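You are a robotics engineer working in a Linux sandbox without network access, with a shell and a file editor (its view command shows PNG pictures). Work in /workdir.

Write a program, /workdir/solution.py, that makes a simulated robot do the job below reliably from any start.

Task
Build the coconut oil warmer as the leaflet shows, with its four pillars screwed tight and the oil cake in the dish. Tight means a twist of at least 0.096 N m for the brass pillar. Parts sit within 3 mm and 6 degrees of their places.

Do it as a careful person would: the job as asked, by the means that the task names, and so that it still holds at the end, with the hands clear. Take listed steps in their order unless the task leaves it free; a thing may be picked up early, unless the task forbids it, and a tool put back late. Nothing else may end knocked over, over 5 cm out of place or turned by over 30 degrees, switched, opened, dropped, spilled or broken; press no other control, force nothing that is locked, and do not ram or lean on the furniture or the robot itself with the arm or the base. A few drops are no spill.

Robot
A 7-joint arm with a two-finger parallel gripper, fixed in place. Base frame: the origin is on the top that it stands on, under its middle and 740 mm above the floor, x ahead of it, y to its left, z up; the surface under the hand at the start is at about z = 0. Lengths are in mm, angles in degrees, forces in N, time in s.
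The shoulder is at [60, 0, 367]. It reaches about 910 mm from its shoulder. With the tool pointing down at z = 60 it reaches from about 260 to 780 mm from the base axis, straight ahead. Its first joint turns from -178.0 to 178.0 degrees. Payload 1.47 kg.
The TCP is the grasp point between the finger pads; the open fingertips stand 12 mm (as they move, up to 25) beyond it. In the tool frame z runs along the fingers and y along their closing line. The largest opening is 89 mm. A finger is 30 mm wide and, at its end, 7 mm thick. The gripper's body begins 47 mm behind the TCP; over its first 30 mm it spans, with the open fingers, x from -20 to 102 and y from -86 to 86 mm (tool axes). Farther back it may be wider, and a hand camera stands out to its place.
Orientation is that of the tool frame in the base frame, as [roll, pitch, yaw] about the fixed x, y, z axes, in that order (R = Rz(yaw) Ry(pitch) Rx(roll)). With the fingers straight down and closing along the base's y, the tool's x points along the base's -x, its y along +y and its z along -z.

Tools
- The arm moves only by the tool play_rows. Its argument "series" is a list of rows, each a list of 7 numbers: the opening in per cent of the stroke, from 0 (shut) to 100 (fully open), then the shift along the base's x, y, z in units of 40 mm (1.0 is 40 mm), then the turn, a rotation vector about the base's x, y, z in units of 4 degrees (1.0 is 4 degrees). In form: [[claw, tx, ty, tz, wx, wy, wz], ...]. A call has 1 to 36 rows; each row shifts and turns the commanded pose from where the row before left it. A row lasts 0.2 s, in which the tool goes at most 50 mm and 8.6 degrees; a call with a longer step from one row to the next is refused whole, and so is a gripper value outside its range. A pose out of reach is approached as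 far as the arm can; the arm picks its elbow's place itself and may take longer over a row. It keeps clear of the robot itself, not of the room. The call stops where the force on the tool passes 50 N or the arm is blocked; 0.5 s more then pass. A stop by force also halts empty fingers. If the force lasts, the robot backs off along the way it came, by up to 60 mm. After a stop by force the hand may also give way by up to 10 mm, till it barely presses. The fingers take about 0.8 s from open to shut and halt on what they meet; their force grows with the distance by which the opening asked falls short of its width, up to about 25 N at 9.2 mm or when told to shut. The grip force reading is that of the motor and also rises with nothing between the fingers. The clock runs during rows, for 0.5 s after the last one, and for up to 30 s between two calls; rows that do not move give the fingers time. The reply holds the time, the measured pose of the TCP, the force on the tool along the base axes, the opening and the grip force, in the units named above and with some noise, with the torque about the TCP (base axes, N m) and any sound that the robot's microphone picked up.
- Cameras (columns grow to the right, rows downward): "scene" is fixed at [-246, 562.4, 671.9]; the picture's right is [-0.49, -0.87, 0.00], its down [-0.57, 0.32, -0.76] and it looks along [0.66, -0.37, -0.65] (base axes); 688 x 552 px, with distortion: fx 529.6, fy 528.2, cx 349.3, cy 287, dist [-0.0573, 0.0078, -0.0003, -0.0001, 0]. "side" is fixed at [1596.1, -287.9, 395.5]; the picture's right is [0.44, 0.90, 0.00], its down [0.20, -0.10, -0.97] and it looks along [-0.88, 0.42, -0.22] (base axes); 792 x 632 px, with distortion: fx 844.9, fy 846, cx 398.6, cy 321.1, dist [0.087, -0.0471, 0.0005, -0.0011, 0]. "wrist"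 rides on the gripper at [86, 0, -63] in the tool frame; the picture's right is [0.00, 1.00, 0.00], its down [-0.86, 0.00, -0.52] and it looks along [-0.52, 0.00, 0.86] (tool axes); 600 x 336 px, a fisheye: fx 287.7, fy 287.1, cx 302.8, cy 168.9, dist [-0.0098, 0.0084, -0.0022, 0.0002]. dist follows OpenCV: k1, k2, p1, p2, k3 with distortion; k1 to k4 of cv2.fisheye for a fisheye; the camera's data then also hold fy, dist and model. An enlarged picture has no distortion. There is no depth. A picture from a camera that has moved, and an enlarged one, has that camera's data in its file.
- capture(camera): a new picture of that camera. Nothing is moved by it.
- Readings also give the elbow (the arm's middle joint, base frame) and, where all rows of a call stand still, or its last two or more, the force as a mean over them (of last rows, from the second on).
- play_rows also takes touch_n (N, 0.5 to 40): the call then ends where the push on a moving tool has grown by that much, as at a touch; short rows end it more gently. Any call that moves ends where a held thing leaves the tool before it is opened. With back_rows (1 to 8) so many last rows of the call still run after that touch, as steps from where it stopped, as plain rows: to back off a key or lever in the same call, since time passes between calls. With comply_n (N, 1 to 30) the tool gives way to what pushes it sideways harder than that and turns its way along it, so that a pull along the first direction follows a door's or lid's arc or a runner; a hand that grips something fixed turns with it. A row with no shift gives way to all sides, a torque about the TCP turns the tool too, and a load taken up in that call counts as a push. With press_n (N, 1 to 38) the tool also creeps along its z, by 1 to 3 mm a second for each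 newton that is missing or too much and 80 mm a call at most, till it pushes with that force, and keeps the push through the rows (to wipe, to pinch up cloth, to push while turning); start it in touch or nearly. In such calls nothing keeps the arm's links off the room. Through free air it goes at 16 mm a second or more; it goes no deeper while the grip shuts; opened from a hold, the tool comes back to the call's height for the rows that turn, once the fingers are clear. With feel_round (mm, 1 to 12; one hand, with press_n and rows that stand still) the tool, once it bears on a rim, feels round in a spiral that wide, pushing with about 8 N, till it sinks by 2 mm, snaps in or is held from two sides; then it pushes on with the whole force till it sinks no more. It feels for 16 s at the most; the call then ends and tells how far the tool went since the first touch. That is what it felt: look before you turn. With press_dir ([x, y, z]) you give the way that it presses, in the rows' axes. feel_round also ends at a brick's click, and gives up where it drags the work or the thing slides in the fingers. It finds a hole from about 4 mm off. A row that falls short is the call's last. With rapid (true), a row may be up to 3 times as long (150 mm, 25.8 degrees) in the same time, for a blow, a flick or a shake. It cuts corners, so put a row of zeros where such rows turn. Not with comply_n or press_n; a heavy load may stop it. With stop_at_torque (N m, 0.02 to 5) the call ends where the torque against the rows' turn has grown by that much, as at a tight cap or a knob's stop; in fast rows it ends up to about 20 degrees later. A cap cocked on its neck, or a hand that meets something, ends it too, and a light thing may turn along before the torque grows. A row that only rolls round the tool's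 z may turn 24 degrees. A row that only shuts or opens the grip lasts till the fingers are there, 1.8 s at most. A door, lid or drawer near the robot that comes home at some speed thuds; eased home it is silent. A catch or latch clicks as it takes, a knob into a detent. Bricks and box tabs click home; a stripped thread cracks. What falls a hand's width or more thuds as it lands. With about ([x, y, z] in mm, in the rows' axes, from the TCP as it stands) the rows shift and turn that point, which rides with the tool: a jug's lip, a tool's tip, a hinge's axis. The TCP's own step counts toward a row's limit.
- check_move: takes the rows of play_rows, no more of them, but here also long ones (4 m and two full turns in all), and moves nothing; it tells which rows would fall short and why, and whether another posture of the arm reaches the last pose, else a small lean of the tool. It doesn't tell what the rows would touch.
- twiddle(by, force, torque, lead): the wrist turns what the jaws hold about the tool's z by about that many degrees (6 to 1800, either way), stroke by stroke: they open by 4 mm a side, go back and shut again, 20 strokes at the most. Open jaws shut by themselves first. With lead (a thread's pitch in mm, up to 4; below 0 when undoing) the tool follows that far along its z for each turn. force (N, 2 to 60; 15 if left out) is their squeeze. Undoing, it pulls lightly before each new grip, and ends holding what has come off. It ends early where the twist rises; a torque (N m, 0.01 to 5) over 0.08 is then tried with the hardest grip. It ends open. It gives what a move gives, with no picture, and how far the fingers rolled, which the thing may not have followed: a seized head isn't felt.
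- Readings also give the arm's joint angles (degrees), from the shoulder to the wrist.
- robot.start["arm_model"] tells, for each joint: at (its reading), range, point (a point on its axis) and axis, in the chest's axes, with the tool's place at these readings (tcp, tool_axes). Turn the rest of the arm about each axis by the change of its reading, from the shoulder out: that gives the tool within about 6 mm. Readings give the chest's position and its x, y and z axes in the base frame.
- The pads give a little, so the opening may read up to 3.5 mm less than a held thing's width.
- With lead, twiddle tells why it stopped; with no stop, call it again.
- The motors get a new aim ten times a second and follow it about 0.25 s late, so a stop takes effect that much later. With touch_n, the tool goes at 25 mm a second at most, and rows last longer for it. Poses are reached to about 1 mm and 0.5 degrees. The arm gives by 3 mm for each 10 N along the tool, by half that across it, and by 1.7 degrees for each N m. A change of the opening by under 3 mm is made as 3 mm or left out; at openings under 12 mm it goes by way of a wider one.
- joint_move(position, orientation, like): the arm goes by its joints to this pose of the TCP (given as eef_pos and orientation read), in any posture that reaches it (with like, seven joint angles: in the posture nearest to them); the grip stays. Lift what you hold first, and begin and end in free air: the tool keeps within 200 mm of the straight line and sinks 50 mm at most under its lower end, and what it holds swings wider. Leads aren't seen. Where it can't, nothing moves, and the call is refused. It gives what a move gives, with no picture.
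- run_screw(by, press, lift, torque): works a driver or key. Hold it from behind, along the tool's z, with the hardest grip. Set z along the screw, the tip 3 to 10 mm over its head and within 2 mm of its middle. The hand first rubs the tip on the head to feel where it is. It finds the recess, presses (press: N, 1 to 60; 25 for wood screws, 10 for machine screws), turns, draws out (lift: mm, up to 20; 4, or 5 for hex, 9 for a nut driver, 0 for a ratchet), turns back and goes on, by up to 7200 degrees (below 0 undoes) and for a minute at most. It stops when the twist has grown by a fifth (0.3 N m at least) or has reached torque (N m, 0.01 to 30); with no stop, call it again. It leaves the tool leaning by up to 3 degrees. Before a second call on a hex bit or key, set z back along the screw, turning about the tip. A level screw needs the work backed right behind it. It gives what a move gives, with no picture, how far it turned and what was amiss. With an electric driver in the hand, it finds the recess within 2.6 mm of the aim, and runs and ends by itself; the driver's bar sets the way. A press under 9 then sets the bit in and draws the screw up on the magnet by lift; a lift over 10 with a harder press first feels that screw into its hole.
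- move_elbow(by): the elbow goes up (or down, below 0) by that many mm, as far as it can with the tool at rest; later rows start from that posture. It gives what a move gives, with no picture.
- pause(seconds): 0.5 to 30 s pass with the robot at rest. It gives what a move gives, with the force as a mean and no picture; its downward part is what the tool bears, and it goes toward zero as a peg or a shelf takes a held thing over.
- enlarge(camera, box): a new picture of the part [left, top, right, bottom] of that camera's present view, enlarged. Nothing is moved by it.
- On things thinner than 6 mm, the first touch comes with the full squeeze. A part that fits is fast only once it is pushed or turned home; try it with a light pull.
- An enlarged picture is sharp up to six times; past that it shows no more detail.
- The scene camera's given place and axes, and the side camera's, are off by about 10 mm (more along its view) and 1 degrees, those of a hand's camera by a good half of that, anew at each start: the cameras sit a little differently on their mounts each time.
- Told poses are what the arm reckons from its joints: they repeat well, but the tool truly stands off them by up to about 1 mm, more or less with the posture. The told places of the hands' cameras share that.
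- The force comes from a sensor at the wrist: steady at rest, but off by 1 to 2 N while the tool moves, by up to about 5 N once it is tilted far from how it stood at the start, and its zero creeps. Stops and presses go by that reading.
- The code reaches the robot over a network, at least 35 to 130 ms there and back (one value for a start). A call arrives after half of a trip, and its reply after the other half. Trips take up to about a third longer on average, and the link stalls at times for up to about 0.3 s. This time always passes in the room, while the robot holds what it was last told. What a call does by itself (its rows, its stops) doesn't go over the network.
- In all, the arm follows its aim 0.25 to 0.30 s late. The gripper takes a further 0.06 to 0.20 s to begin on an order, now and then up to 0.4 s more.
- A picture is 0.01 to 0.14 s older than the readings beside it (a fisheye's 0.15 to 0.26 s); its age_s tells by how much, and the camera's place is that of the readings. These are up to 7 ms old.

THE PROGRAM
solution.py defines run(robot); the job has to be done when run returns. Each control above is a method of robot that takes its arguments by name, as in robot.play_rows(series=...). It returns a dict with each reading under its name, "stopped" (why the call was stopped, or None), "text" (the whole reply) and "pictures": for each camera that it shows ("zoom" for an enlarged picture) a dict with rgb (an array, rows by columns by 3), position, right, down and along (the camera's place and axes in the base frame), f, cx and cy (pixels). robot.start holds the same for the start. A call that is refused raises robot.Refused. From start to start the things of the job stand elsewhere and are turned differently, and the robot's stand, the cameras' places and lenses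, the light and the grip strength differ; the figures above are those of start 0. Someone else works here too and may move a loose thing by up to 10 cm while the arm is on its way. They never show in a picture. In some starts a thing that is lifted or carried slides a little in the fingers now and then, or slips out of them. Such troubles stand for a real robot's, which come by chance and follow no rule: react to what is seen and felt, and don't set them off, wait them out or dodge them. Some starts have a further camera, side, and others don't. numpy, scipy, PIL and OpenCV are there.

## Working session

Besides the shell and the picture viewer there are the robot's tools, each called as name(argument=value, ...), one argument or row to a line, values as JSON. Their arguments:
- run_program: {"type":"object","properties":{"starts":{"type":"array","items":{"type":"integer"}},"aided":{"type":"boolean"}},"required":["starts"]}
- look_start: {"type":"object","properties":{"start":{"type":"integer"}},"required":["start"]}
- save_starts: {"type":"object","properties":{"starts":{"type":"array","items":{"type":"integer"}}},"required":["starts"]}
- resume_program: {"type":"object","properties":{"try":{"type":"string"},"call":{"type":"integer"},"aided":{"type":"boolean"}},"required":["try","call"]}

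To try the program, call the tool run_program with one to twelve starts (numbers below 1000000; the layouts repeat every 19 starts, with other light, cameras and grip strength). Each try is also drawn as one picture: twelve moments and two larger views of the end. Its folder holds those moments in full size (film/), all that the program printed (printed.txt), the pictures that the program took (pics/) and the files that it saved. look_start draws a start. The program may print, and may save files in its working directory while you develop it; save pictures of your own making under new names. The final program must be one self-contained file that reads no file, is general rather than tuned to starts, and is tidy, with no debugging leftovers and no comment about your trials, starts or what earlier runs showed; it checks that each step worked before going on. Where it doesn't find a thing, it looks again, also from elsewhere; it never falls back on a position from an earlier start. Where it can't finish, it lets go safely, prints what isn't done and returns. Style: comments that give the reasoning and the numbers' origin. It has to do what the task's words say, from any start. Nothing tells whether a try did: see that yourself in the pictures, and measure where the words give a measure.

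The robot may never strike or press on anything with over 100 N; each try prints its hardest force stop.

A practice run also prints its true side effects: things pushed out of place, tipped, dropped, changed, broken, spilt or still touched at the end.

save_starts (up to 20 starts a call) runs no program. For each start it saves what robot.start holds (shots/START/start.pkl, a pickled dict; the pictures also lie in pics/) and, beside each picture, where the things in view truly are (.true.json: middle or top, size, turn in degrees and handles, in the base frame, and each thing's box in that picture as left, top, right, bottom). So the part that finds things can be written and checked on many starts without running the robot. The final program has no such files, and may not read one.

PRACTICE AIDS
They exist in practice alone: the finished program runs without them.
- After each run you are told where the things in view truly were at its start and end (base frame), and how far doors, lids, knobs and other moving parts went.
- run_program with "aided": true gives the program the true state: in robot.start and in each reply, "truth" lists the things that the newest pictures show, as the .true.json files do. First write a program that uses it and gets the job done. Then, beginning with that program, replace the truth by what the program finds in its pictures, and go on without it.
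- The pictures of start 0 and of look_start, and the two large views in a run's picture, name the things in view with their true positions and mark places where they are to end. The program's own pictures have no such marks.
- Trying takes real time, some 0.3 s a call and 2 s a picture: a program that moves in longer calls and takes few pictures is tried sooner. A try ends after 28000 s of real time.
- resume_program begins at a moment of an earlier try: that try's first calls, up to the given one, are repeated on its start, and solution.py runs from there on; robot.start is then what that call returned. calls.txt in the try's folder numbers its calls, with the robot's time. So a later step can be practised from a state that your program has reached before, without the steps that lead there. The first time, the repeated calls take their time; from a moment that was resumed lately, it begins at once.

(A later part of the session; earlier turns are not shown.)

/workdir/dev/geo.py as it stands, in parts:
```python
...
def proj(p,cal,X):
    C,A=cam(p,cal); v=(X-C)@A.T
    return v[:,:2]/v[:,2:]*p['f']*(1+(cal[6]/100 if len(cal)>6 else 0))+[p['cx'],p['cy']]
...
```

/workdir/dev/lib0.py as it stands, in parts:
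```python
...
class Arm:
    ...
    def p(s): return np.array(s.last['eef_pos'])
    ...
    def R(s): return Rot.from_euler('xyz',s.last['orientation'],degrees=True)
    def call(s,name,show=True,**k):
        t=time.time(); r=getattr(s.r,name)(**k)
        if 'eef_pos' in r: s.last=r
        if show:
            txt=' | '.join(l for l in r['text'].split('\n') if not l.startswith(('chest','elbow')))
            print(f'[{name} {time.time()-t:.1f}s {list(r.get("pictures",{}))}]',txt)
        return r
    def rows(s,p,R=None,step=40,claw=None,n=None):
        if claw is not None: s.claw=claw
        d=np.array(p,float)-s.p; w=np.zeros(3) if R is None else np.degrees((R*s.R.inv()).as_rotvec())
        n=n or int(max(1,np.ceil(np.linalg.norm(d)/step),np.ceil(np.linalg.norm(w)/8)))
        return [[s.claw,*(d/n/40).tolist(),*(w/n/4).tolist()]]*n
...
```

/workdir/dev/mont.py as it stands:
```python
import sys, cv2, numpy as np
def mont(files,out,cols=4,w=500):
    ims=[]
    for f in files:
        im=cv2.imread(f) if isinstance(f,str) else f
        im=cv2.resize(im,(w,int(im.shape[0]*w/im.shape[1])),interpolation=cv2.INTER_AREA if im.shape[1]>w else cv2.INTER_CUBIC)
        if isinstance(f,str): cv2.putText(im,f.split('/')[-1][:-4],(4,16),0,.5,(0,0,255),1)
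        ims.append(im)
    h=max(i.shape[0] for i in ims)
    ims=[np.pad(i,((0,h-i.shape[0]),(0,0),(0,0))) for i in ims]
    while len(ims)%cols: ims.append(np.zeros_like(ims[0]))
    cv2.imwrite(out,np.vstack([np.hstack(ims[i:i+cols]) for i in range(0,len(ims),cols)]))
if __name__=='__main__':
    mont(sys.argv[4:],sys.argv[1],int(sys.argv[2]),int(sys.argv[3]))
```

View /workdir/v/a.png

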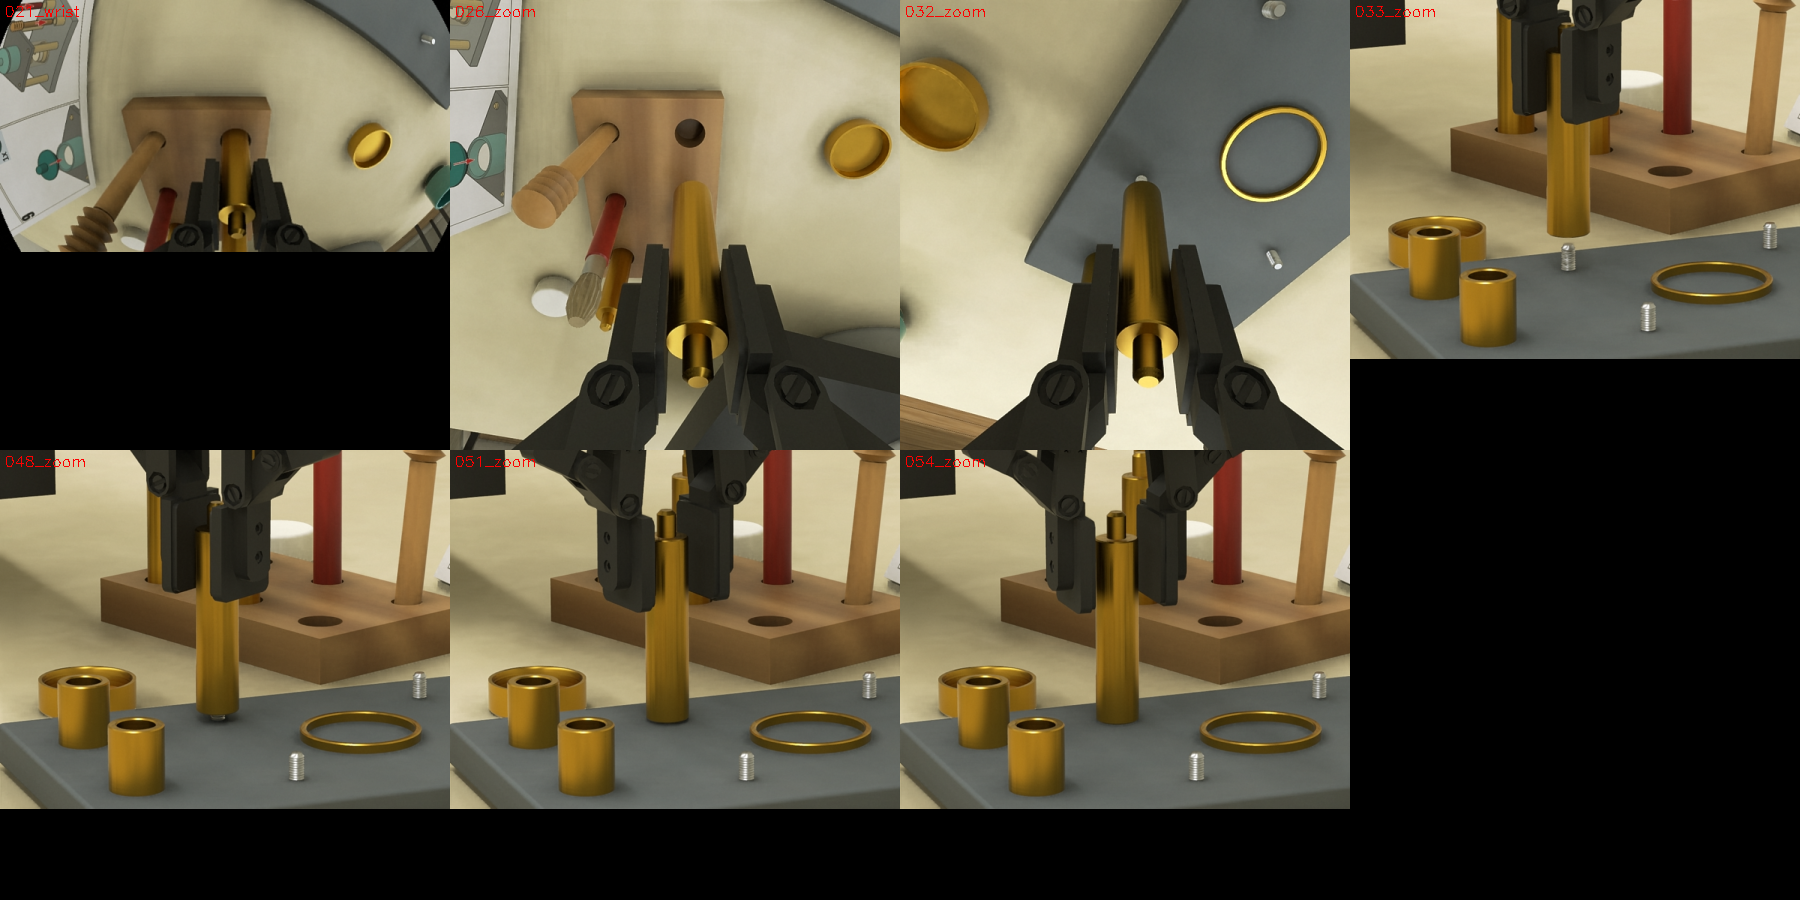

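```bash
cd /workdir/dev; cat > tr.py <<'EOF'
import json,glob,pickle,numpy as np
def truth(s):
    T={}
    for f in glob.glob(f'/workdir/shots/{s}/pics/*.true.json'):
        for t in json.load(open(f))['things']: T[(t['name'],tuple(t['centre']))]=t
    return list(T.values())
def start(s): return pickle.load(open(f'/workdir/shots/{s}/start.pkl','rb'))
S=[0]+list(range(2,19))
EOF
cat > g4.py <<'EOF'
from tr import *; from lib0 import *; from mont import mont
ims=[]
for s in S:
    d=start(s); c=d['pictures']['scene']; h=c['position']-c['along']*c['position'][2]/c['along'][2]
    T={t['name']:t for t in truth(s)}; b=T['slate base']['centre']
    o=''
    if 'leaflet' in T:
        L=T['leaflet']; a=np.radians(L['yaw']); n=np.array([np.sin(a),-np.cos(a)]); f=lambda p:round(float((np.array(p[:2])-L['centre'][:2])@n))
        o=f"front-of-leaflet-centre: aim {f(h)} slate {f(b)} start {f(d['eef_pos'])} shoulder {f([60,0])}"
    print(s,h[:2].round(),b[:2],o)
    if s in (0,2,5,6,9,17):
        # top view on the stand's top, z=100
        X,Y=np.meshgrid(np.arange(-200,300,1.),np.arange(300,-200,-1.)); u=proj(c,np.stack([X,Y,0*X+100],-1).reshape(-1,3)).reshape(500,500,2).astype(np.float32)
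        im=cv2.remap(np.ascontiguousarray(c['rgb'][...,::-1]),u,None,cv2.INTER_LINEAR); im=(255*(im/255.)**.6).astype(np.uint8)
        for k in range(0,500,50): im[k,::3]=(0,0,255); im[::3,k]=(0,0,255)
        cv2.circle(im,(260,300),4,(0,255,0),-1); ims.append(im)
mont(ims,'../v/a.png',3,500)
EOF
python3 g4.py
```

```text
0 [434. 177.] [425.0, 219.0] front-of-leaflet-centre: aim 354 slate 312 start 305 shoulder 518
2 [359. 231.] [433.0, 284.0] front-of-leaflet-centre: aim 370 slate 427 start 10 shoulder 124
3 [451. 199.] [422.0, 105.0] front-of-leaflet-centre: aim 350 slate 252 start 238 shoulder 74
4 [238. 213.] [432.0, 81.0] front-of-leaflet-centre: aim 389 slate 477 start 282 shoulder 633
5 [479. 219.] [515.0, 311.0] front-of-leaflet-centre: aim 376 slate 284 start 270 shoulder 587
6 [396. -79.] [517.0, -164.0] front-of-leaflet-centre: aim 390 slate 479 start 34 shoulder 299
7 [558. 273.] [404.0, 337.0] front-of-leaflet-centre: aim 445 slate 290 start 204 shoulder 276
8 [ 344. -229.] [377.0, -340.0] 
9 [314. 256.] [426.0, 304.0] front-of-leaflet-centre: aim 380 slate 428 start 110 shoulder 124
10 [368. -99.] [555.0, -140.0] front-of-leaflet-centre: aim 336 slate 419 start 268 shoulder 224
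11 [416. 211.] [440.0, 235.0] front-of-leaflet-centre: aim 326 slate 353 start 40 shoulder 80
12 [449. 211.] [542.0, 63.0] 
13 [421. 409.] [376.0, 354.0] front-of-leaflet-centre: aim 452 slate 393 start 339 shoulder 8
14 [263. 308.] [429.0, 196.0] 
15 [384. 348.] [488.0, 249.0] 
16 [592. 182.] [511.0, 126.0] 
17 [504. -73.] [388.0, -167.0] front-of-leaflet-centre: aim 401 slate 252 start 135 shoulder 85
18 [428. 312.] [465.0, 282.0] front-of-leaflet-centre: aim 338 slate 309 start -74 shoulder 13
```

View /workdir/v/a.png

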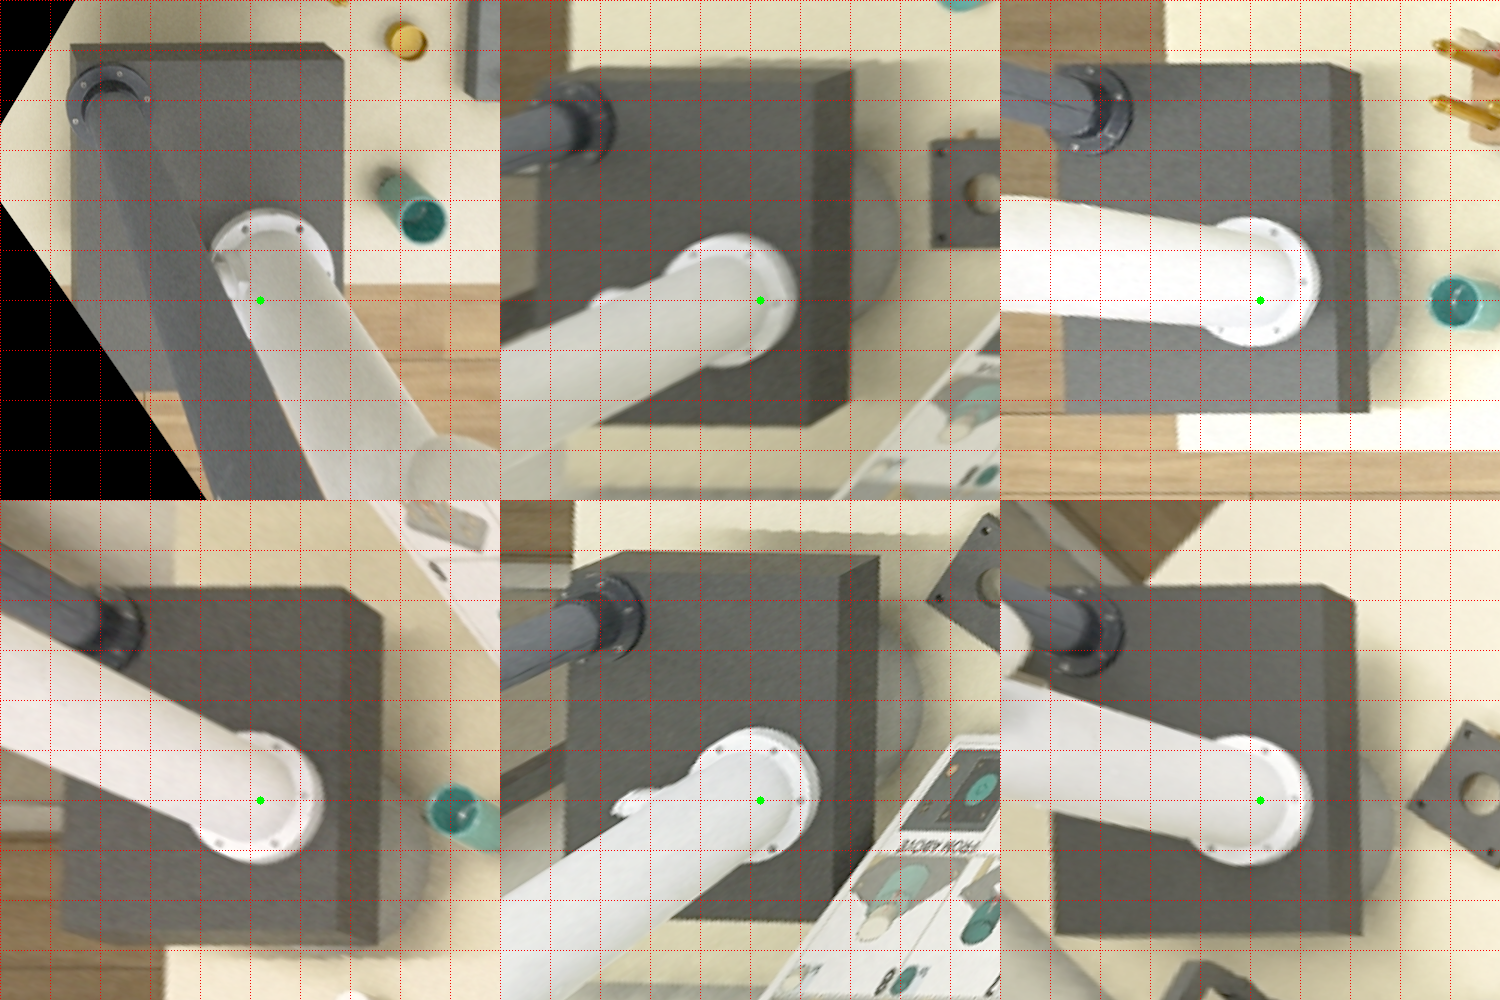

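```bash
cd /workdir; cat > dev/e4.py <<'EOF'
def RR(yaw,tilt): return Rot.from_euler('xyz',[180,-tilt,yaw],degrees=True)
def run(robot):
    a=Arm(robot); D=[]; f=open('log.txt','w')
    az=lambda p:np.degrees(np.arctan2(p[1],p[0]-60))
    W=robot.start['pictures']['wrist']; R0=a.R; Ct=R0.inv().apply(W['position']-a.p); Ca=R0.inv().apply([W['right'],W['down'],W['along']])
    st={'yaw':180+360*round((az(a.p)-a.last['joint angles'][6]-180)/360),'tilt':0}
    def go(p,yaw,tilt):
        p=np.array(p,float); p0=a.p; R=a.R; n=int(max(np.linalg.norm(p-p0)/45,np.hypot(yaw-st['yaw'],tilt-st['tilt'])/8))+1; rows=[]
        for i in range(1,n+1):
            Q=RR(st['yaw']+(yaw-st['yaw'])*i/n,st['tilt']+(tilt-st['tilt'])*i/n)
            rows.append([100,*((p-p0)/n/40).tolist(),*(np.degrees((Q*R.inv()).as_rotvec())/4).tolist()]); R=Q
        for i in range(0,n,36): r=a.call('play_rows',False,series=rows[i:i+36])
        st.update(yaw=yaw,tilt=tilt); print(p.round(1),round(yaw,1),tilt,r['eef_pos'],r['orientation'],r['joint angles'],r['stopped'],file=f,flush=True)
    def keep(name,pic): D.append(dict(name=name,pic=pic,last={k:v for k,v in a.last.items() if k!='pictures'}))
    def wide(name):
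        time.sleep(.4); r=a.call('capture',False,camera='wrist'); keep(name,r['pictures']['wrist']); return r
    def zoom(name,X,size):
        time.sleep(.4)
        c=dict(W); c['position']=a.p+a.R.apply(Ct); c['right'],c['down'],c['along']=a.R.apply(Ca)
        u=proj(c,np.array([X],float))[0]; d=np.linalg.norm(np.array(X)-c['position']); h=size/2*c['f']/d
        box=[float(max(u[0]-h,0)),float(max(u[1]-h,0)),float(min(u[0]+h,600)),float(min(u[1]+h,336))]
        keep(name,a.call('enlarge',False,camera='wrist',box=box)['pictures']['zoom'])
    c=robot.start['pictures']['scene']; h=c['position']-c['along']*c['position'][2]/c['along'][2]; A=az(h); e=np.array([np.cos(np.radians(A)),np.sin(np.radians(A)),0]); s=np.array([-e[1],e[0],0])
    go([a.p[0],a.p[1],400],st['yaw'],0)
    go([60,0,400]+e*400,st['yaw'],0)
    go([60,0,400]+e*400,A,0)
    if abs(a.last['joint angles'][2])>15:
        r=a.call('move_elbow',False,by=200); print('elbow',r['text'].replace('\n',' '),file=f)
    go([60,0,420]+e*260,A,31); wide('survey')
    go([60,0,420]+e*560,A,31); r=wide('survey')
    keep('scene',a.call('capture',False,camera='scene')['pictures']['scene'])
    B=[np.array(t['centre']) for t in robot.start['truth'] if t['name']=='slate base'][0]*[1,1,0]; A=az(B); e=np.array([np.cos(np.radians(A)),np.sin(np.radians(A)),0]); s=np.array([-e[1],e[0],0])
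    for d,z,y in ((s*90,270,0),(-s*90,270,0),(0*s,170,-115),(0*s,170,0),(0*s,170,115)):
        go(B+d+[0,0,z],A+y,0); zoom('cal',B+[0,0,19],250)
    pickle.dump(D,open('survey.pkl','wb'))
EOF
cat dev/lib0.py dev/e4.py > solution.py
```

```text
(no output)
```

run_program(
  starts=[2,3,4,5,6,7],
  aided=true,
)

```text
start 2: the program ran to its end; ended at 34 s after 19 calls; force stops 0; side effects: none; picture: runs/007_start2/film.png
truly, at the start (base frame, mm): slate base middle [433.0, 284.0, 23.0], turned 73.0 degrees; candle cup middle [283.0, 296.0, 7.0], turned 178.0 degrees; tealight middle [437.0, 77.0, 9.0], turned -176.0 degrees; glass chimney middle [47.0, 314.0, 28.0], turned -177.0 degrees; top plate middle [220.0, 59.0, 16.0], turned -179.0 degrees; teal dish middle [845.0, 174.0, 21.0], turned -46.0 degrees; coconut oil cake middle [690.0, 6.0, 9.0], turned 54.0 degrees; teal lid middle [178.0, 281.0, 15.0], turned -149.0 degrees; round brush middle [666.0, 211.0, 69.0], turned 159.0 degrees; oil dipper middle [613.0, 231.0, 63.0], turned 159.0 degrees; brass pillar middle [738.0, 244.0, 50.0], turned 159.0 degrees; brass pillar middle [686.0, 264.0, 50.0], turned 159.0 degrees; brass pillar middle [633.0, 284.0, 50.0], turned 159.0 degrees; brass pillar middle [718.0, 191.0, 50.0], turned 159.0 degrees; leaflet middle [463.0, -145.0, 133.0], turned 177.0 degrees; plate rest middle [220.0, 59.0, 6.0], turned -179.0 degrees
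truly, at the end (base frame, mm): slate base middle [433.0, 284.0, 23.0], turned 73.0 degrees; candle cup middle [283.0, 296.0, 7.0], turned 178.0 degrees; tealight middle [437.0, 77.0, 9.0], turned -176.0 degrees; glass chimney middle [47.0, 314.0, 28.0], turned -177.0 degrees; top plate middle [220.0, 59.0, 16.0], turned -179.0 degrees; teal dish middle [845.0, 174.0, 21.0], turned -46.0 degrees; coconut oil cake middle [690.0, 6.0, 9.0], turned 54.0 degrees; teal lid middle [178.0, 281.0, 15.0], turned -149.0 degrees; round brush middle [666.0, 211.0, 69.0], turned 159.0 degrees; oil dipper middle [613.0, 231.0, 63.0], turned 159.0 degrees; brass pillar middle [738.0, 244.0, 50.0], turned 159.0 degrees; brass pillar middle [686.0, 264.0, 50.0], turned 159.0 degrees; brass pillar middle [633.0, 284.0, 50.0], turned 159.0 degrees; brass pillar middle [718.0, 191.0, 50.0], turned 159.0 degrees; parts block middle [676.0, 237.0, 11.0], turned 159.0 degrees; plate rest middle [220.0, 59.0, 6.0], turned -179.0 degrees

start 3: the program ran to its end; ended at 32 s after 19 calls; force stops 0; side effects: none; picture: runs/007_start3/film.png
truly, at the start (base frame, mm): slate base middle [422.0, 105.0, 23.0], turned -173.0 degrees; candle cup middle [443.0, 367.0, 7.0], turned 109.0 degrees; tealight middle [221.0, 248.0, 9.0], turned -178.0 degrees; glass chimney middle [296.0, 322.0, 28.0], turned 160.0 degrees; top plate middle [210.0, 136.0, 16.0], turned -172.0 degrees; teal dish middle [688.0, 119.0, 21.0], turned 81.0 degrees; coconut oil cake middle [831.0, 177.0, 9.0], turned -130.0 degrees; teal lid middle [192.0, -4.0, 15.0], turned -151.0 degrees; round brush middle [595.0, 265.0, 69.0], turned -161.0 degrees; oil dipper middle [542.0, 247.0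, 63.0], turned -161.0 degrees; brass pillar middle [630.0, 337.0, 50.0], turned -161.0 degrees; brass pillar middle [577.0, 318.0, 50.0], turned -161.0 degrees; brass pillar middle [524.0, 300.0, 50.0], turned -161.0 degrees; brass pillar middle [648.0, 284.0, 50.0], turned -161.0 degrees; plate rest middle [210.0, 136.0, 6.0], turned -172.0 degrees; leaflet middle [492.0, -167.0, 133.0], turned 168.0 degrees
truly, at the end (base frame, mm): slate base middle [422.0, 105.0, 23.0], turned -173.0 degrees; candle cup middle [443.0, 367.0, 7.0], turned 109.0 degrees; tealight middle [221.0, 248.0, 9.0], turned -178.0 degrees; glass chimney middle [296.0, 322.0, 28.0], turned 160.0 degrees; top plate middle [210.0, 136.0, 16.0], turned -172.0 degrees; teal dish middle [688.0, 119.0, 21.0], turned 81.0 degrees; coconut oil cake middle [831.0, 177.0, 9.0], turned -130.0 degrees; teal lid middle [192.0, -4.0, 15.0], turned -151.0 degrees; round brush middle [595.0, 265.0, 69.0], turned -161.0 degrees; oil dipper middle [542.0, 247.0, 63.0], turned -161.0 degrees; brass pillar middle [630.0, 337.0, 50.0], turned -161.0 degrees; brass pillar middle [577.0, 318.0, 50.0], turned -161.0 degrees; brass pillar middle [524.0, 300.0, 50.0], turned -161.0 degrees; brass pillar middle [648.0, 284.0, 50.0], turned -161.0 degrees; plate rest middle [210.0, 136.0, 6.0], turned -172.0 degrees; leaflet middle [492.0, -167.0, 133.0], turned 168.0 degrees

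start 4: the program ran to its end; ended at 30 s after 19 calls; force stops 0; side effects: none; picture: runs/007_start4/film.png
truly, at the start (base frame, mm): slate base middle [432.0, 81.0, 23.0], turned -80.0 degrees; candle cup middle [405.0, 306.0, 7.0], turned -114.0 degrees; tealight middle [659.0, 28.0, 9.0], turned 88.0 degrees; glass chimney middle [750.0, 264.0, 28.0], turned -159.0 degrees; top plate middle [568.0, 313.0, 16.0], turned 13.0 degrees; teal dish middle [214.0, 327.0, 21.0], turned -124.0 degrees; coconut oil cake middle [87.0, 342.0, 9.0], turned -113.0 degrees; teal lid middle [646.0, 184.0, 15.0], turned -94.0 degrees; round brush middle [242.0, 203.0, 69.0], turned -7.0 degrees; oil dipper middle [297.0, 196.0, 63.0], turned -7.0 degrees; brass pillar middle [179.0, 154.0, 50.0], turned -7.0 degrees; brass pillar middle [235.0, 147.0, 50.0], turned -7.0 degrees; brass pillar middle [290.0, 140.0, 50.0], turned -7.0 degrees; brass pillar middle [186.0, 209.0, 50.0], turned -7.0 degrees; plate rest middle [568.0, 313.0, 6.0], turned 13.0 degrees; leaflet middle [486.0, 557.0, 133.0], turned -12.0 degrees
truly, at the end (base frame, mm): slate base middle [432.0, 81.0, 23.0], turned -80.0 degrees; candle cup middle [405.0, 306.0, 7.0], turned -114.0 degrees; tealight middle [659.0, 28.0, 9.0], turned 88.0 degrees; glass chimney middle [750.0, 264.0, 28.0], turned -159.0 degrees; top plate middle [568.0, 313.0, 16.0], turned 13.0 degrees; teal dish middle [214.0, 327.0, 21.0], turned -124.0 degrees; coconut oil cake middle [87.0, 342.0, 9.0], turned -113.0 degrees; teal lid middle [646.0, 184.0, 15.0], turned -94.0 degrees; round brush middle [242.0, 203.0, 69.0], turned -7.0 degrees; oil dipper middle [297.0, 196.0, 63.0], turned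 -7.0 degrees; brass pillar middle [179.0, 154.0, 50.0], turned -7.0 degrees; brass pillar middle [235.0, 147.0, 50.0], turned -7.0 degrees; brass pillar middle [290.0, 140.0, 50.0], turned -7.0 degrees; brass pillar middle [186.0, 209.0, 50.0], turned -7.0 degrees; parts block middle [238.0, 175.0, 11.0], turned -7.0 degrees; plate rest middle [568.0, 313.0, 6.0], turned 13.0 degrees

start 5: the program ran to its end; ended at 30 s after 18 calls; force stops 0; side effects: none; picture: runs/007_start5/film.png
truly, at the start (base frame, mm): slate base middle [515.0, 311.0, 23.0], turned -92.0 degrees; candle cup middle [543.0, 102.0, 7.0], turned 104.0 degrees; tealight middle [870.0, 24.0, 9.0], turned -137.0 degrees; glass chimney middle [661.0, 303.0, 28.0], turned -162.0 degrees; top plate middle [807.0, 292.0, 16.0], turned 24.0 degrees; teal dish middle [204.0, -13.0, 21.0], turned -13.0 degrees; coconut oil cake middle [303.0, 359.0, 9.0], turned -167.0 degrees; teal lid middle [697.0, 51.0, 15.0], turned -69.0 degrees; round brush middle [292.0, 233.0, 69.0], turned -4.0 degrees; oil dipper middle [348.0, 229.0, 63.0], turned -4.0 degrees; brass pillar middle [232.0, 181.0, 50.0], turned -4.0 degrees; brass pillar middle [288.0, 177.0, 50.0], turned -4.0 degrees; brass pillar middle [344.0, 173.0, 50.0], turned -4.0 degrees; brass pillar middle [236.0, 237.0, 50.0], turned -4.0 degrees; parts block middle [290.0, 205.0, 11.0], turned -4.0 degrees; leaflet middle [446.0, 594.0, 133.0], turned 1.0 degrees
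truly, at the end (base frame, mm): slate base middle [515.0, 311.0, 23.0], turned -92.0 degrees; candle cup middle [543.0, 102.0, 7.0], turned 104.0 degrees; tealight middle [870.0, 24.0, 9.0], turned -137.0 degrees; glass chimney middle [661.0, 303.0, 28.0], turned -162.0 degrees; top plate middle [807.0, 292.0, 16.0], turned 24.0 degrees; teal dish middle [204.0, -13.0, 21.0], turned -13.0 degrees; coconut oil cake middle [303.0, 359.0, 9.0], turned -167.0 degrees; teal lid middle [697.0, 51.0, 15.0], turned -69.0 degrees; round brush middle [292.0, 233.0, 69.0], turned -4.0 degrees; oil dipper middle [348.0, 229.0, 63.0], turned -4.0 degrees; brass pillar middle [232.0, 181.0, 50.0], turned -4.0 degrees; brass pillar middle [288.0, 177.0, 50.0], turned -4.0 degrees; brass pillar middle [344.0, 173.0, 50.0], turned -4.0 degrees; brass pillar middle [236.0, 237.0, 50.0], turned -4.0 degrees; parts block middle [290.0, 205.0, 11.0], turned -4.0 degrees; leaflet middle [446.0, 594.0, 133.0], turned 1.0 degrees

start 6: the program ran to its end; ended at 32 s after 19 calls; force stops 0; side effects: none; picture: runs/007_start6/film.png
truly, at the start (base frame, mm): slate base middle [517.0, -164.0, 23.0], turned 128.0 degrees; candle cup middle [503.0, 162.0, 7.0], turned 117.0 degrees; tealight middle [798.0, -178.0, 9.0], turned -150.0 degrees; glass chimney middle [883.0, -72.0, 28.0], turned -165.0 degrees; top plate middle [678.0, 59.0, 16.0], turned -18.0 degrees; teal dish middle [183.0, 29.0, 21.0], turned -9.0 degrees; coconut oil cake middle [45.0, -176.0, 9.0], turned -145.0 degrees; teal lid middle [828.0, 94.0, 15.0], turned 15.0 degrees; round brush middle [371.0, 125.0, 69.0], turned -28.0 degrees; oil dipper middle [420.0, 98.0, 63.0], turned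 -28.0 degrees; brass pillar middle [295.0, 102.0, 50.0], turned -28.0 degrees; brass pillar middle [344.0, 75.0, 50.0], turned -28.0 degrees; brass pillar middle [394.0, 49.0, 50.0], turned -28.0 degrees; brass pillar middle [321.0, 151.0, 50.0], turned -28.0 degrees; leaflet middle [401.0, 311.0, 133.0], turned 2.0 degrees; parts block middle [358.0, 100.0, 11.0], turned -28.0 degrees
truly, at the end (base frame, mm): slate base middle [517.0, -164.0, 23.0], turned 128.0 degrees; candle cup middle [503.0, 162.0, 7.0], turned 117.0 degrees; tealight middle [798.0, -178.0, 9.0], turned -150.0 degrees; glass chimney middle [883.0, -72.0, 28.0], turned -165.0 degrees; top plate middle [678.0, 59.0, 16.0], turned -18.0 degrees; teal dish middle [183.0, 29.0, 21.0], turned -9.0 degrees; coconut oil cake middle [45.0, -176.0, 9.0], turned -145.0 degrees; teal lid middle [828.0, 94.0, 15.0], turned 15.0 degrees; round brush middle [371.0, 125.0, 69.0], turned -28.0 degrees; oil dipper middle [420.0, 98.0, 63.0], turned -28.0 degrees; brass pillar middle [295.0, 102.0, 50.0], turned -28.0 degrees; brass pillar middle [344.0, 75.0, 50.0], turned -28.0 degrees; brass pillar middle [394.0, 49.0, 50.0], turned -28.0 degrees; brass pillar middle [321.0, 151.0, 50.0], turned -28.0 degrees; plate rest middle [678.0, 59.0, 6.0], turned -18.0 degrees; parts block middle [358.0, 100.0, 11.0], turned -28.0 degrees

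start 7: the program ran to its end; ended at 30 s after 18 calls; force stops 0; side effects: none; picture: runs/007_start7/film.png
truly, at the start (base frame, mm): slate base middle [404.0, 337.0, 23.0], turned 148.0 degrees; candle cup middle [567.0, 124.0, 7.0], turned 42.0 degrees; tealight middle [448.0, 122.0, 9.0], turned -118.0 degrees; glass chimney middle [723.0, 358.0, 28.0], turned 7.0 degrees; top plate middle [519.0, 496.0, 16.0], turned 20.0 degrees; teal dish middle [178.0, 56.0, 21.0], turned 179.0 degrees; coconut oil cake middle [291.0, -71.0, 9.0], turned 157.0 degrees; teal lid middle [646.0, 212.0, 15.0], turned 84.0 degrees; round brush middle [232.0, 207.0, 69.0], turned 40.0 degrees; oil dipper middle [275.0, 242.0, 63.0], turned 40.0 degrees; brass pillar middle [225.0, 128.0, 50.0], turned 40.0 degrees; brass pillar middle [268.0, 164.0, 50.0], turned 40.0 degrees; brass pillar middle [311.0, 199.0, 50.0], turned 40.0 degrees; brass pillar middle [189.0, 171.0, 50.0], turned 40.0 degrees; parts block middle [250.0, 185.0, 11.0], turned 40.0 degrees; leaflet middle [265.0, 610.0, 133.0], turned 46.0 degrees
truly, at the end (base frame, mm): slate base middle [404.0, 337.0, 23.0], turned 148.0 degrees; candle cup middle [567.0, 124.0, 7.0], turned 42.0 degrees; tealight middle [448.0, 122.0, 9.0], turned -118.0 degrees; glass chimney middle [723.0, 358.0, 28.0], turned 7.0 degrees; top plate middle [519.0, 496.0, 16.0], turned 20.0 degrees; teal dish middle [178.0, 56.0, 21.0], turned 179.0 degrees; coconut oil cake middle [291.0, -71.0, 9.0], turned 157.0 degrees; teal lid middle [646.0, 212.0, 15.0], turned 84.0 degrees; round brush middle [232.0, 207.0, 69.0], turned 40.0 degrees; oil dipper middle [275.0, 242.0, 63.0], turned 40.0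 degrees; brass pillar middle [225.0, 128.0, 50.0], turned 40.0 degrees; brass pillar middle [268.0, 164.0, 50.0], turned 40.0 degrees; brass pillar middle [311.0, 199.0, 50.0], turned 40.0 degrees; brass pillar middle [189.0, 171.0, 50.0], turned 40.0 degrees; plate rest middle [519.0, 496.0, 6.0], turned 20.0 degrees; parts block middle [250.0, 185.0, 11.0], turned 40.0 degrees
```

```bash
cd /workdir; ls runs; cat runs/*_start2/log.txt runs/*_start6/log.txt | cut -c1-420
```

```text
002_start0
003_start3
004_start0
005_start0
006_start0
007_start2
007_start3
007_start4
007_start5
007_start6
007_start7
[ 442.8 -134.4  400. ] -180 0 [442.1, -134.3, 399.7] [-179.9, 0.1, 180.0] [-106.5, -47.9, 61.3, 116.8, 40.6, 90.8, 124.9] None
[376.6 244.5 400. ] -180 0 [377.3, 244.0, 400.0] [180.0, 0.0, 180.0] [-68.5, -74.9, 54.6, 114.3, 59.3, 113.8, 165.7] None
[376.6 244.5 400. ] 37.7 0 [376.8, 244.3, 399.7] [180.0, 0.0, 37.5] [-66.0, -71.9, 55.9, 114.8, 57.3, 110.7, -50.1] None
elbow t: 12.5 eef_pos: [376.8, 244.3, 399.7] orientation: [180.0, 0.0, 37.5] wrist_force: [-0.1, 0.0, 0.3] torque: [0.0, -0.02, 0.0] width: 88.8 gripper_force: 0.2 joint angles: [-66.0, -71.8, 55.9, 114.8, 57.3, 110.7, -50.1] elbow: [-9.8, 264.0, 486.0] out of reach, approached as far as the arm can: row 1 chest position: [0.0, 0.1, 367.0] chest axes: [[1.0, 0.0, 0.0], [0.0, 1.0, 0.0], [0.0, 0.0, 1.0]]
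[265.8 158.9 420. ] 37.7 31 [265.6, 159.3, 420.0] [179.8, -31.6, 37.8] [-64.2, -105.2, 18.6, 153.0, 63.0, 123.8, -66.7] None
[503.2 342.3 420. ] 37.7 31 [503.5, 342.1, 420.0] [-179.9, -30.4, 37.5] [-84.2, -94.8, 49.4, 113.2, 103.8, 109.6, -44.3] None
[378.5 355.6 270. ] 37.3 0 [378.5, 355.1, 269.2] [-179.9, 0.0, 37.4] [-69.4, -97.9, 62.7, 113.7, 86.4, 118.2, -39.5] None
[487.5 212.4 270. ] 37.3 0 [487.9, 212.5, 271.4] [-179.8, 0.0, 37.3] [-89.5, -93.8, 65.2, 113.3, 83.5, 114.4, -60.7] None
[433. 284. 170.] -77.7 0 [432.1, 284.6, 168.8] [179.6, -0.2, -77.6] [-71.8, -98.5, 78.5, 120.9, 91.1, 104.5, 65.9] None
[433. 284. 170.] 37.3 0 [433.1, 284.5, 170.5] [-179.9, 0.1, 37.4] [-71.0, -93.8, 80.7, 121.0, 88.4, 100.1, -49.3] None
[433. 284. 170.] 152.3 0 [433.4, 284.2, 170.7] [-180.0, 0.0, 152.1] [-71.0, -93.6, 80.7, 121.1, 88.3, 99.8, -164.0] None
[371.5 275.7 400. ] 180 0 [371.2, 275.8, 400.5] [179.9, 0.1, -180.0] [36.7, -12.4, 4.4, 118.0, 1.0, 74.3, -139.2] None
[449.4 -91.6 400. ] 180 0 [449.8, -91.8, 399.0] [179.8, -0.1, -179.9] [47.3, -26.0, -50.1, 119.9, -19.9, 78.2, -175.6] None
[449.4 -91.6 400. ] -13.2 0 [450.0, -91.0, 398.9] [-179.8, 0.1, -13.5] [12.0, -16.5, -22.1, 120.6, -6.1, 74.9, 5.8] None
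elbow t: 10.4 eef_pos: [450.0, -91.1, 399.1] orientation: [-179.7, 0.1, -13.4] wrist_force: [-0.1, -0.2, -0.3] torque: [0.03, -0.02, 0.0] width: 88.7 gripper_force: 0.0 joint angles: [12.1, -16.5, -22.2, 120.6, -6.1, 74.9, 5.7] elbow: [27.9, -26.8, 662.2] out of reach, approached as far as the arm can: row 1 chest position: [-0.1, -0.1, 366.9] chest axes: [[1.0, 0.0, 0.0], [0.0, 1.0, 0.0], [0.0, 0.0, 1.0]]
[313.1 -59.5 420. ] -13.2 31 [312.5, -60.3, 419.2] [179.9, -31.2, -13.3] [4.6, -76.6, -10.1, 161.0, -18.2, 65.2, 16.0] None
[ 605.1 -128.2  420. ] -13.2 31 [605.8, -127.9, 420.7] [-180.0, -30.8, -13.3] [17.4, -6.2, -29.6, 119.6, -5.7, 35.1, 4.2] None
[547.4 -79.3 270. ] -19.7 0 [546.8, -78.8, 270.2] [-180.0, -0.2, -19.5] [17.0, 8.7, -27.2, 117.3, 4.8, 54.8, 6.8] None
[ 486.6 -248.7  270. ] -19.7 0 [486.7, -249.1, 269.4] [-179.9, 0.4, -19.7] [2.7, 10.1, -34.5, 116.4, 7.0, 55.8, -15.7] None
[ 517. -164.  170.] -134.7 0 [517.3, -164.1, 170.7] [179.8, -0.4, -135.0] [24.0, 23.1, -45.0, 123.2, 23.6, 42.9, 98.6] None
[ 517. -164.  170.] -19.7 0 [517.4, -162.7, 170.8] [-179.8, 0.1, -19.4] [4.0, 17.9, -24.1, 124.1, 11.4, 40.2, -8.5] None
[ 517. -164.  170.] 95.3 0 [516.8, -165.6, 169.5] [179.9, 0.0, 95.1] [-11.4, 16.6, -8.6, 124.5, 3.9, 39.0, -117.9] None
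```

```bash
cd /workdir; python3 dev/mont.py v/a.png 3 660 $(for s in 2 3 4 5 6 7; do ls runs/007_start$s/pics/*wrist.png | tail -n 2; done)
```

```text
(no output)
```

View /workdir/v/a.png

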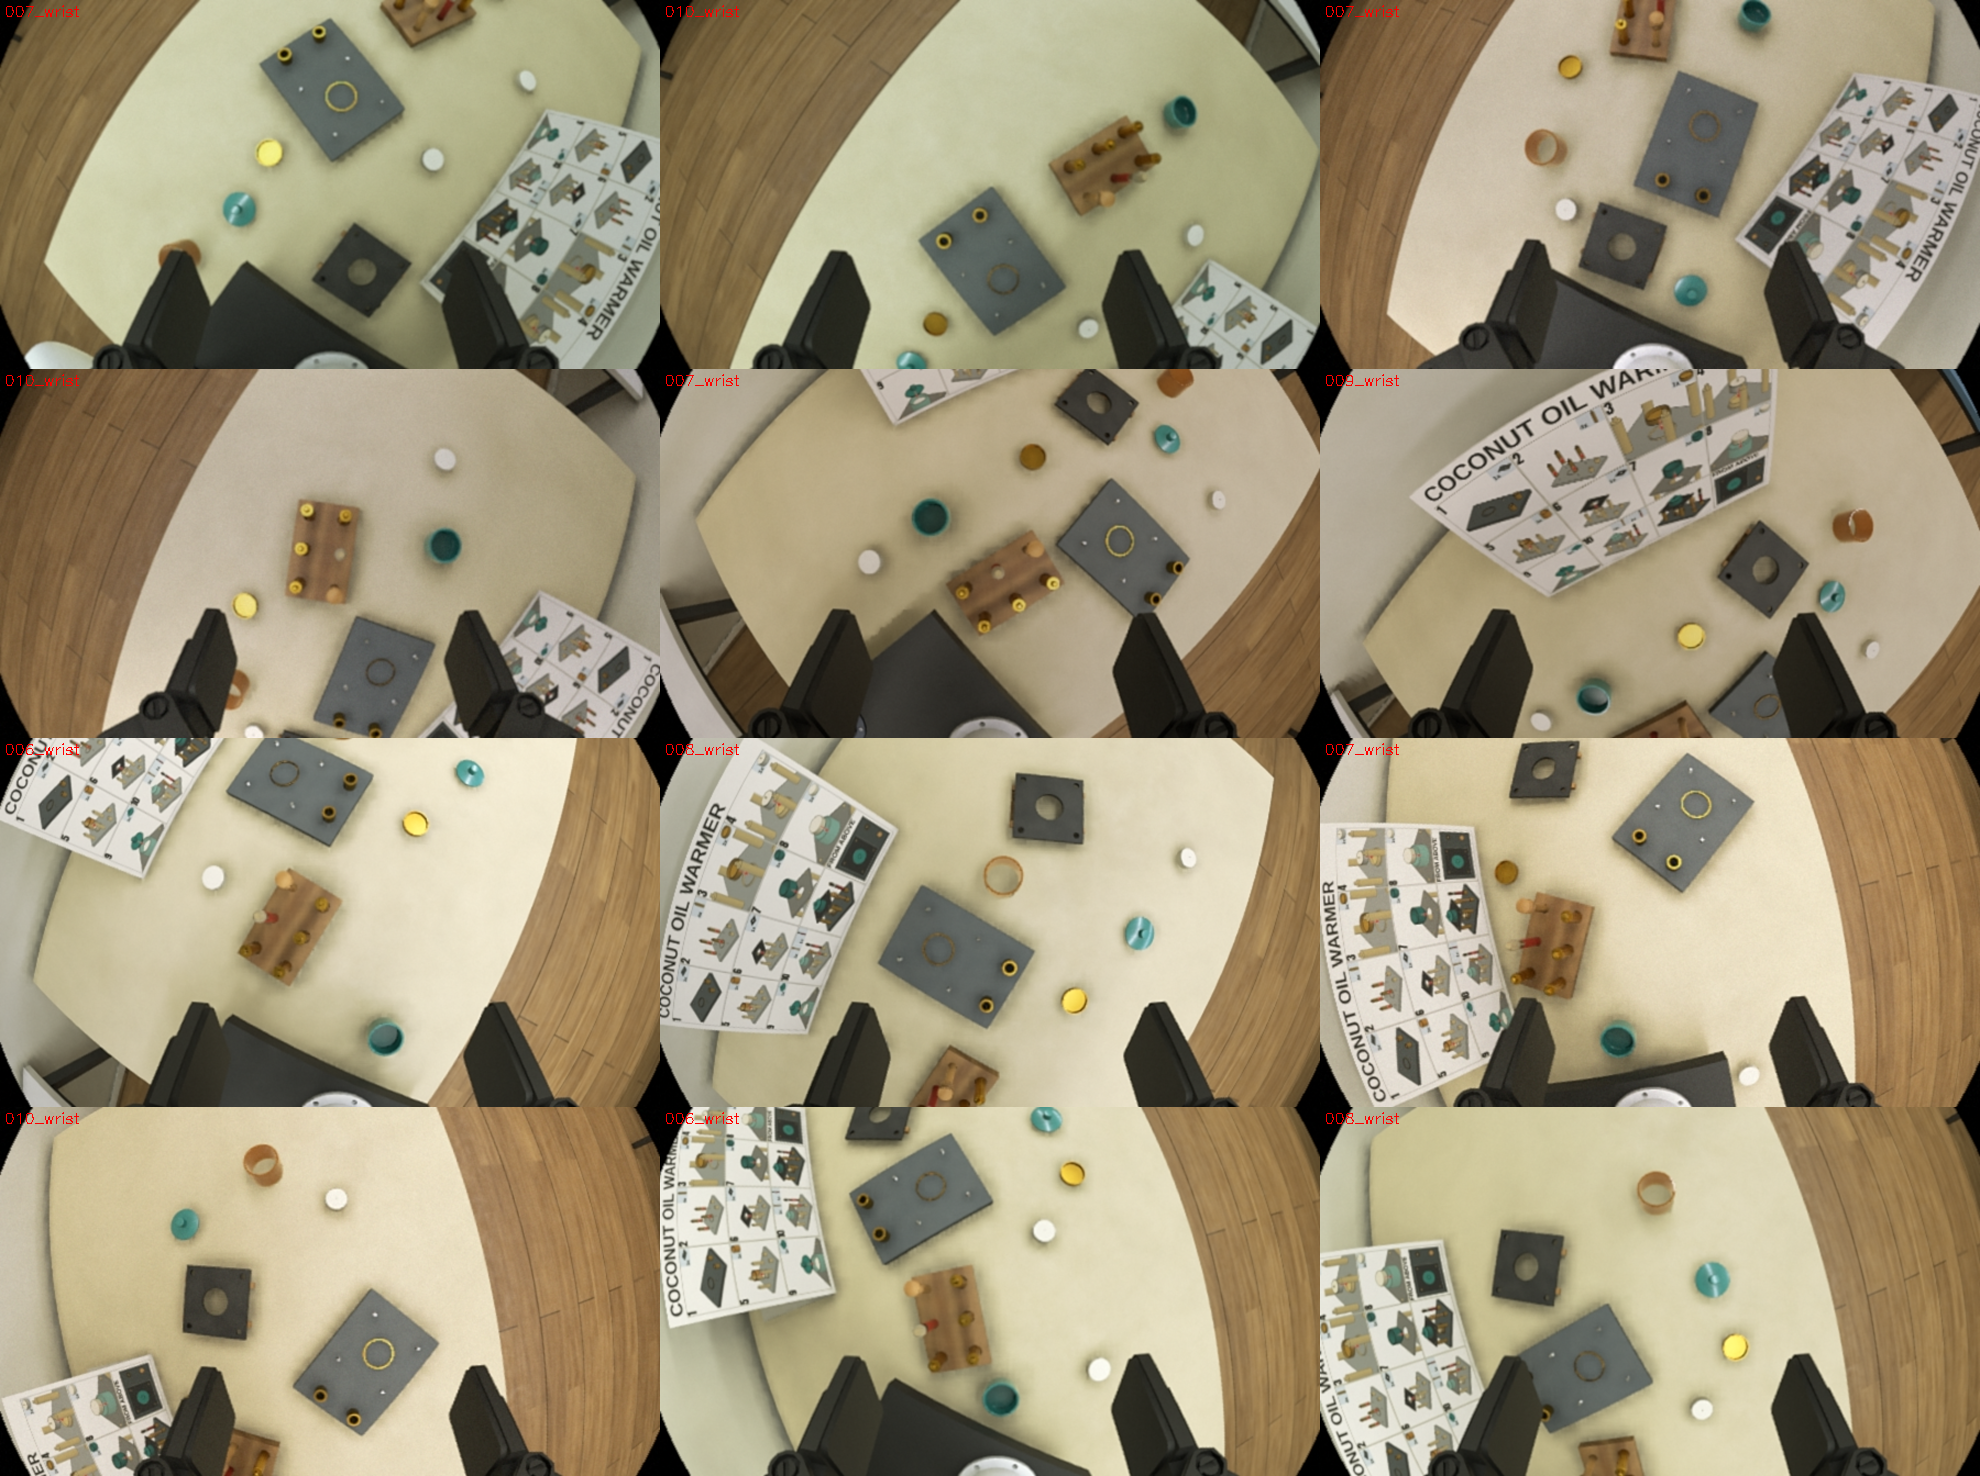

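```bash
cd /workdir/dev; cat > c1.py <<'EOF'
from tr import *; from lib0 import *
from collections import defaultdict
acc=defaultdict(list)
def views():
    for s in S: yield s,start(s)['pictures']['wrist']
    for s in range(2,8):
        for d in pickle.load(open(f'../runs/007_start{s}/survey.pkl','rb')):
            if d['name']=='survey': yield s,d['pic']
for s,c in views():
    im=np.log(cv2.GaussianBlur(c['rgb'].astype(np.float32),(0,0),1)+8); F=np.dstack([im[...,0]-im[...,1],im[...,1]-im[...,2],im.mean(2)])
    def samp(X):
        u=proj(c,np.array(X,float)); ok=(u[:,0]>40)&(u[:,0]<560)&(u[:,1]>3)&(u[:,1]<215)&((np.array(X)-c['position'])@c['along']>50)
        return F[u[ok,1].astype(int),u[ok,0].astype(int)] if ok.mean()>.8 else None
    ring=lambda p,r,z:[[p[0]+r*np.cos(a),p[1]+r*np.sin(a),z] for a in np.arange(0,6.28,.4)]
    for t in truth(s):
        n=t['name']; p=t['centre']
        k={'slate base':(55,19,140),'candle cup':(13,8,42),'tealight':(9,18,40),'glass chimney':(27,28,65),'top plate':(38,20,105),'teal dish':(24,30,60),'teal lid':(18,10,50),'coconut oil cake':(9,18,40),'round brush':(24,22,160),'leaflet':(50,133,330)}.get(n)
        if not k: continue
        i=samp(ring(p,k[0],k[1])); o=samp(ring(p,k[2],0))
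        if i is None or o is None: continue
        o=o[np.argsort(o[:,2])[len(o)//3:]]; o=np.median(o,0); acc[n].append(np.median(i,0)-o)
        if n in('tealight','coconut oil cake'): acc['table'].append(o)
for n,v in acc.items(): v=np.array(v); print(f'{n:18s}',len(v),'min',v.min(0),'med',np.median(v,0),'max',v.max(0))
EOF
python3 c1.py
```

```text
tealight           14 min [-0.04 -0.18  0.07] med [-0.03 -0.11  0.15] max [-0.02 -0.06  0.2 ]
table              24 min [-0.01  0.05  4.97] med [0.04 0.15 5.32] max [0.09 0.27 5.42]
slate base         8 min [-0.09 -0.18 -0.59] med [-0.08 -0.11 -0.57] max [-0.06 -0.09 -0.53]
candle cup         14 min [ 0.02  0.37 -0.9 ] med [ 0.19  0.88 -0.56] max [0.24 0.96 0.11]
glass chimney      9 min [ 0.08  0.13 -0.74] med [ 0.24  0.29 -0.56] max [ 0.32  0.41 -0.36]
top plate          6 min [-0.05 -0.12 -1.11] med [-0.04 -0.1  -1.02] max [-0.03 -0.07 -0.93]
teal lid           10 min [-0.62 -0.13 -0.52] med [-0.51 -0.08 -0.42] max [-0.34 -0.05 -0.37]
teal dish          8 min [-0.78 -0.12 -1.03] med [-0.56 -0.09 -0.84] max [-0.38  0.01 -0.72]
coconut oil cake   10 min [-0.04 -0.2  -0.39] med [-0.03 -0.1   0.16] max [-0.    0.03  0.29]
round brush        1 min [ 0.18  0.22 -0.63] med [ 0.18  0.22 -0.63] max [ 0.18  0.22 -0.63]
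```

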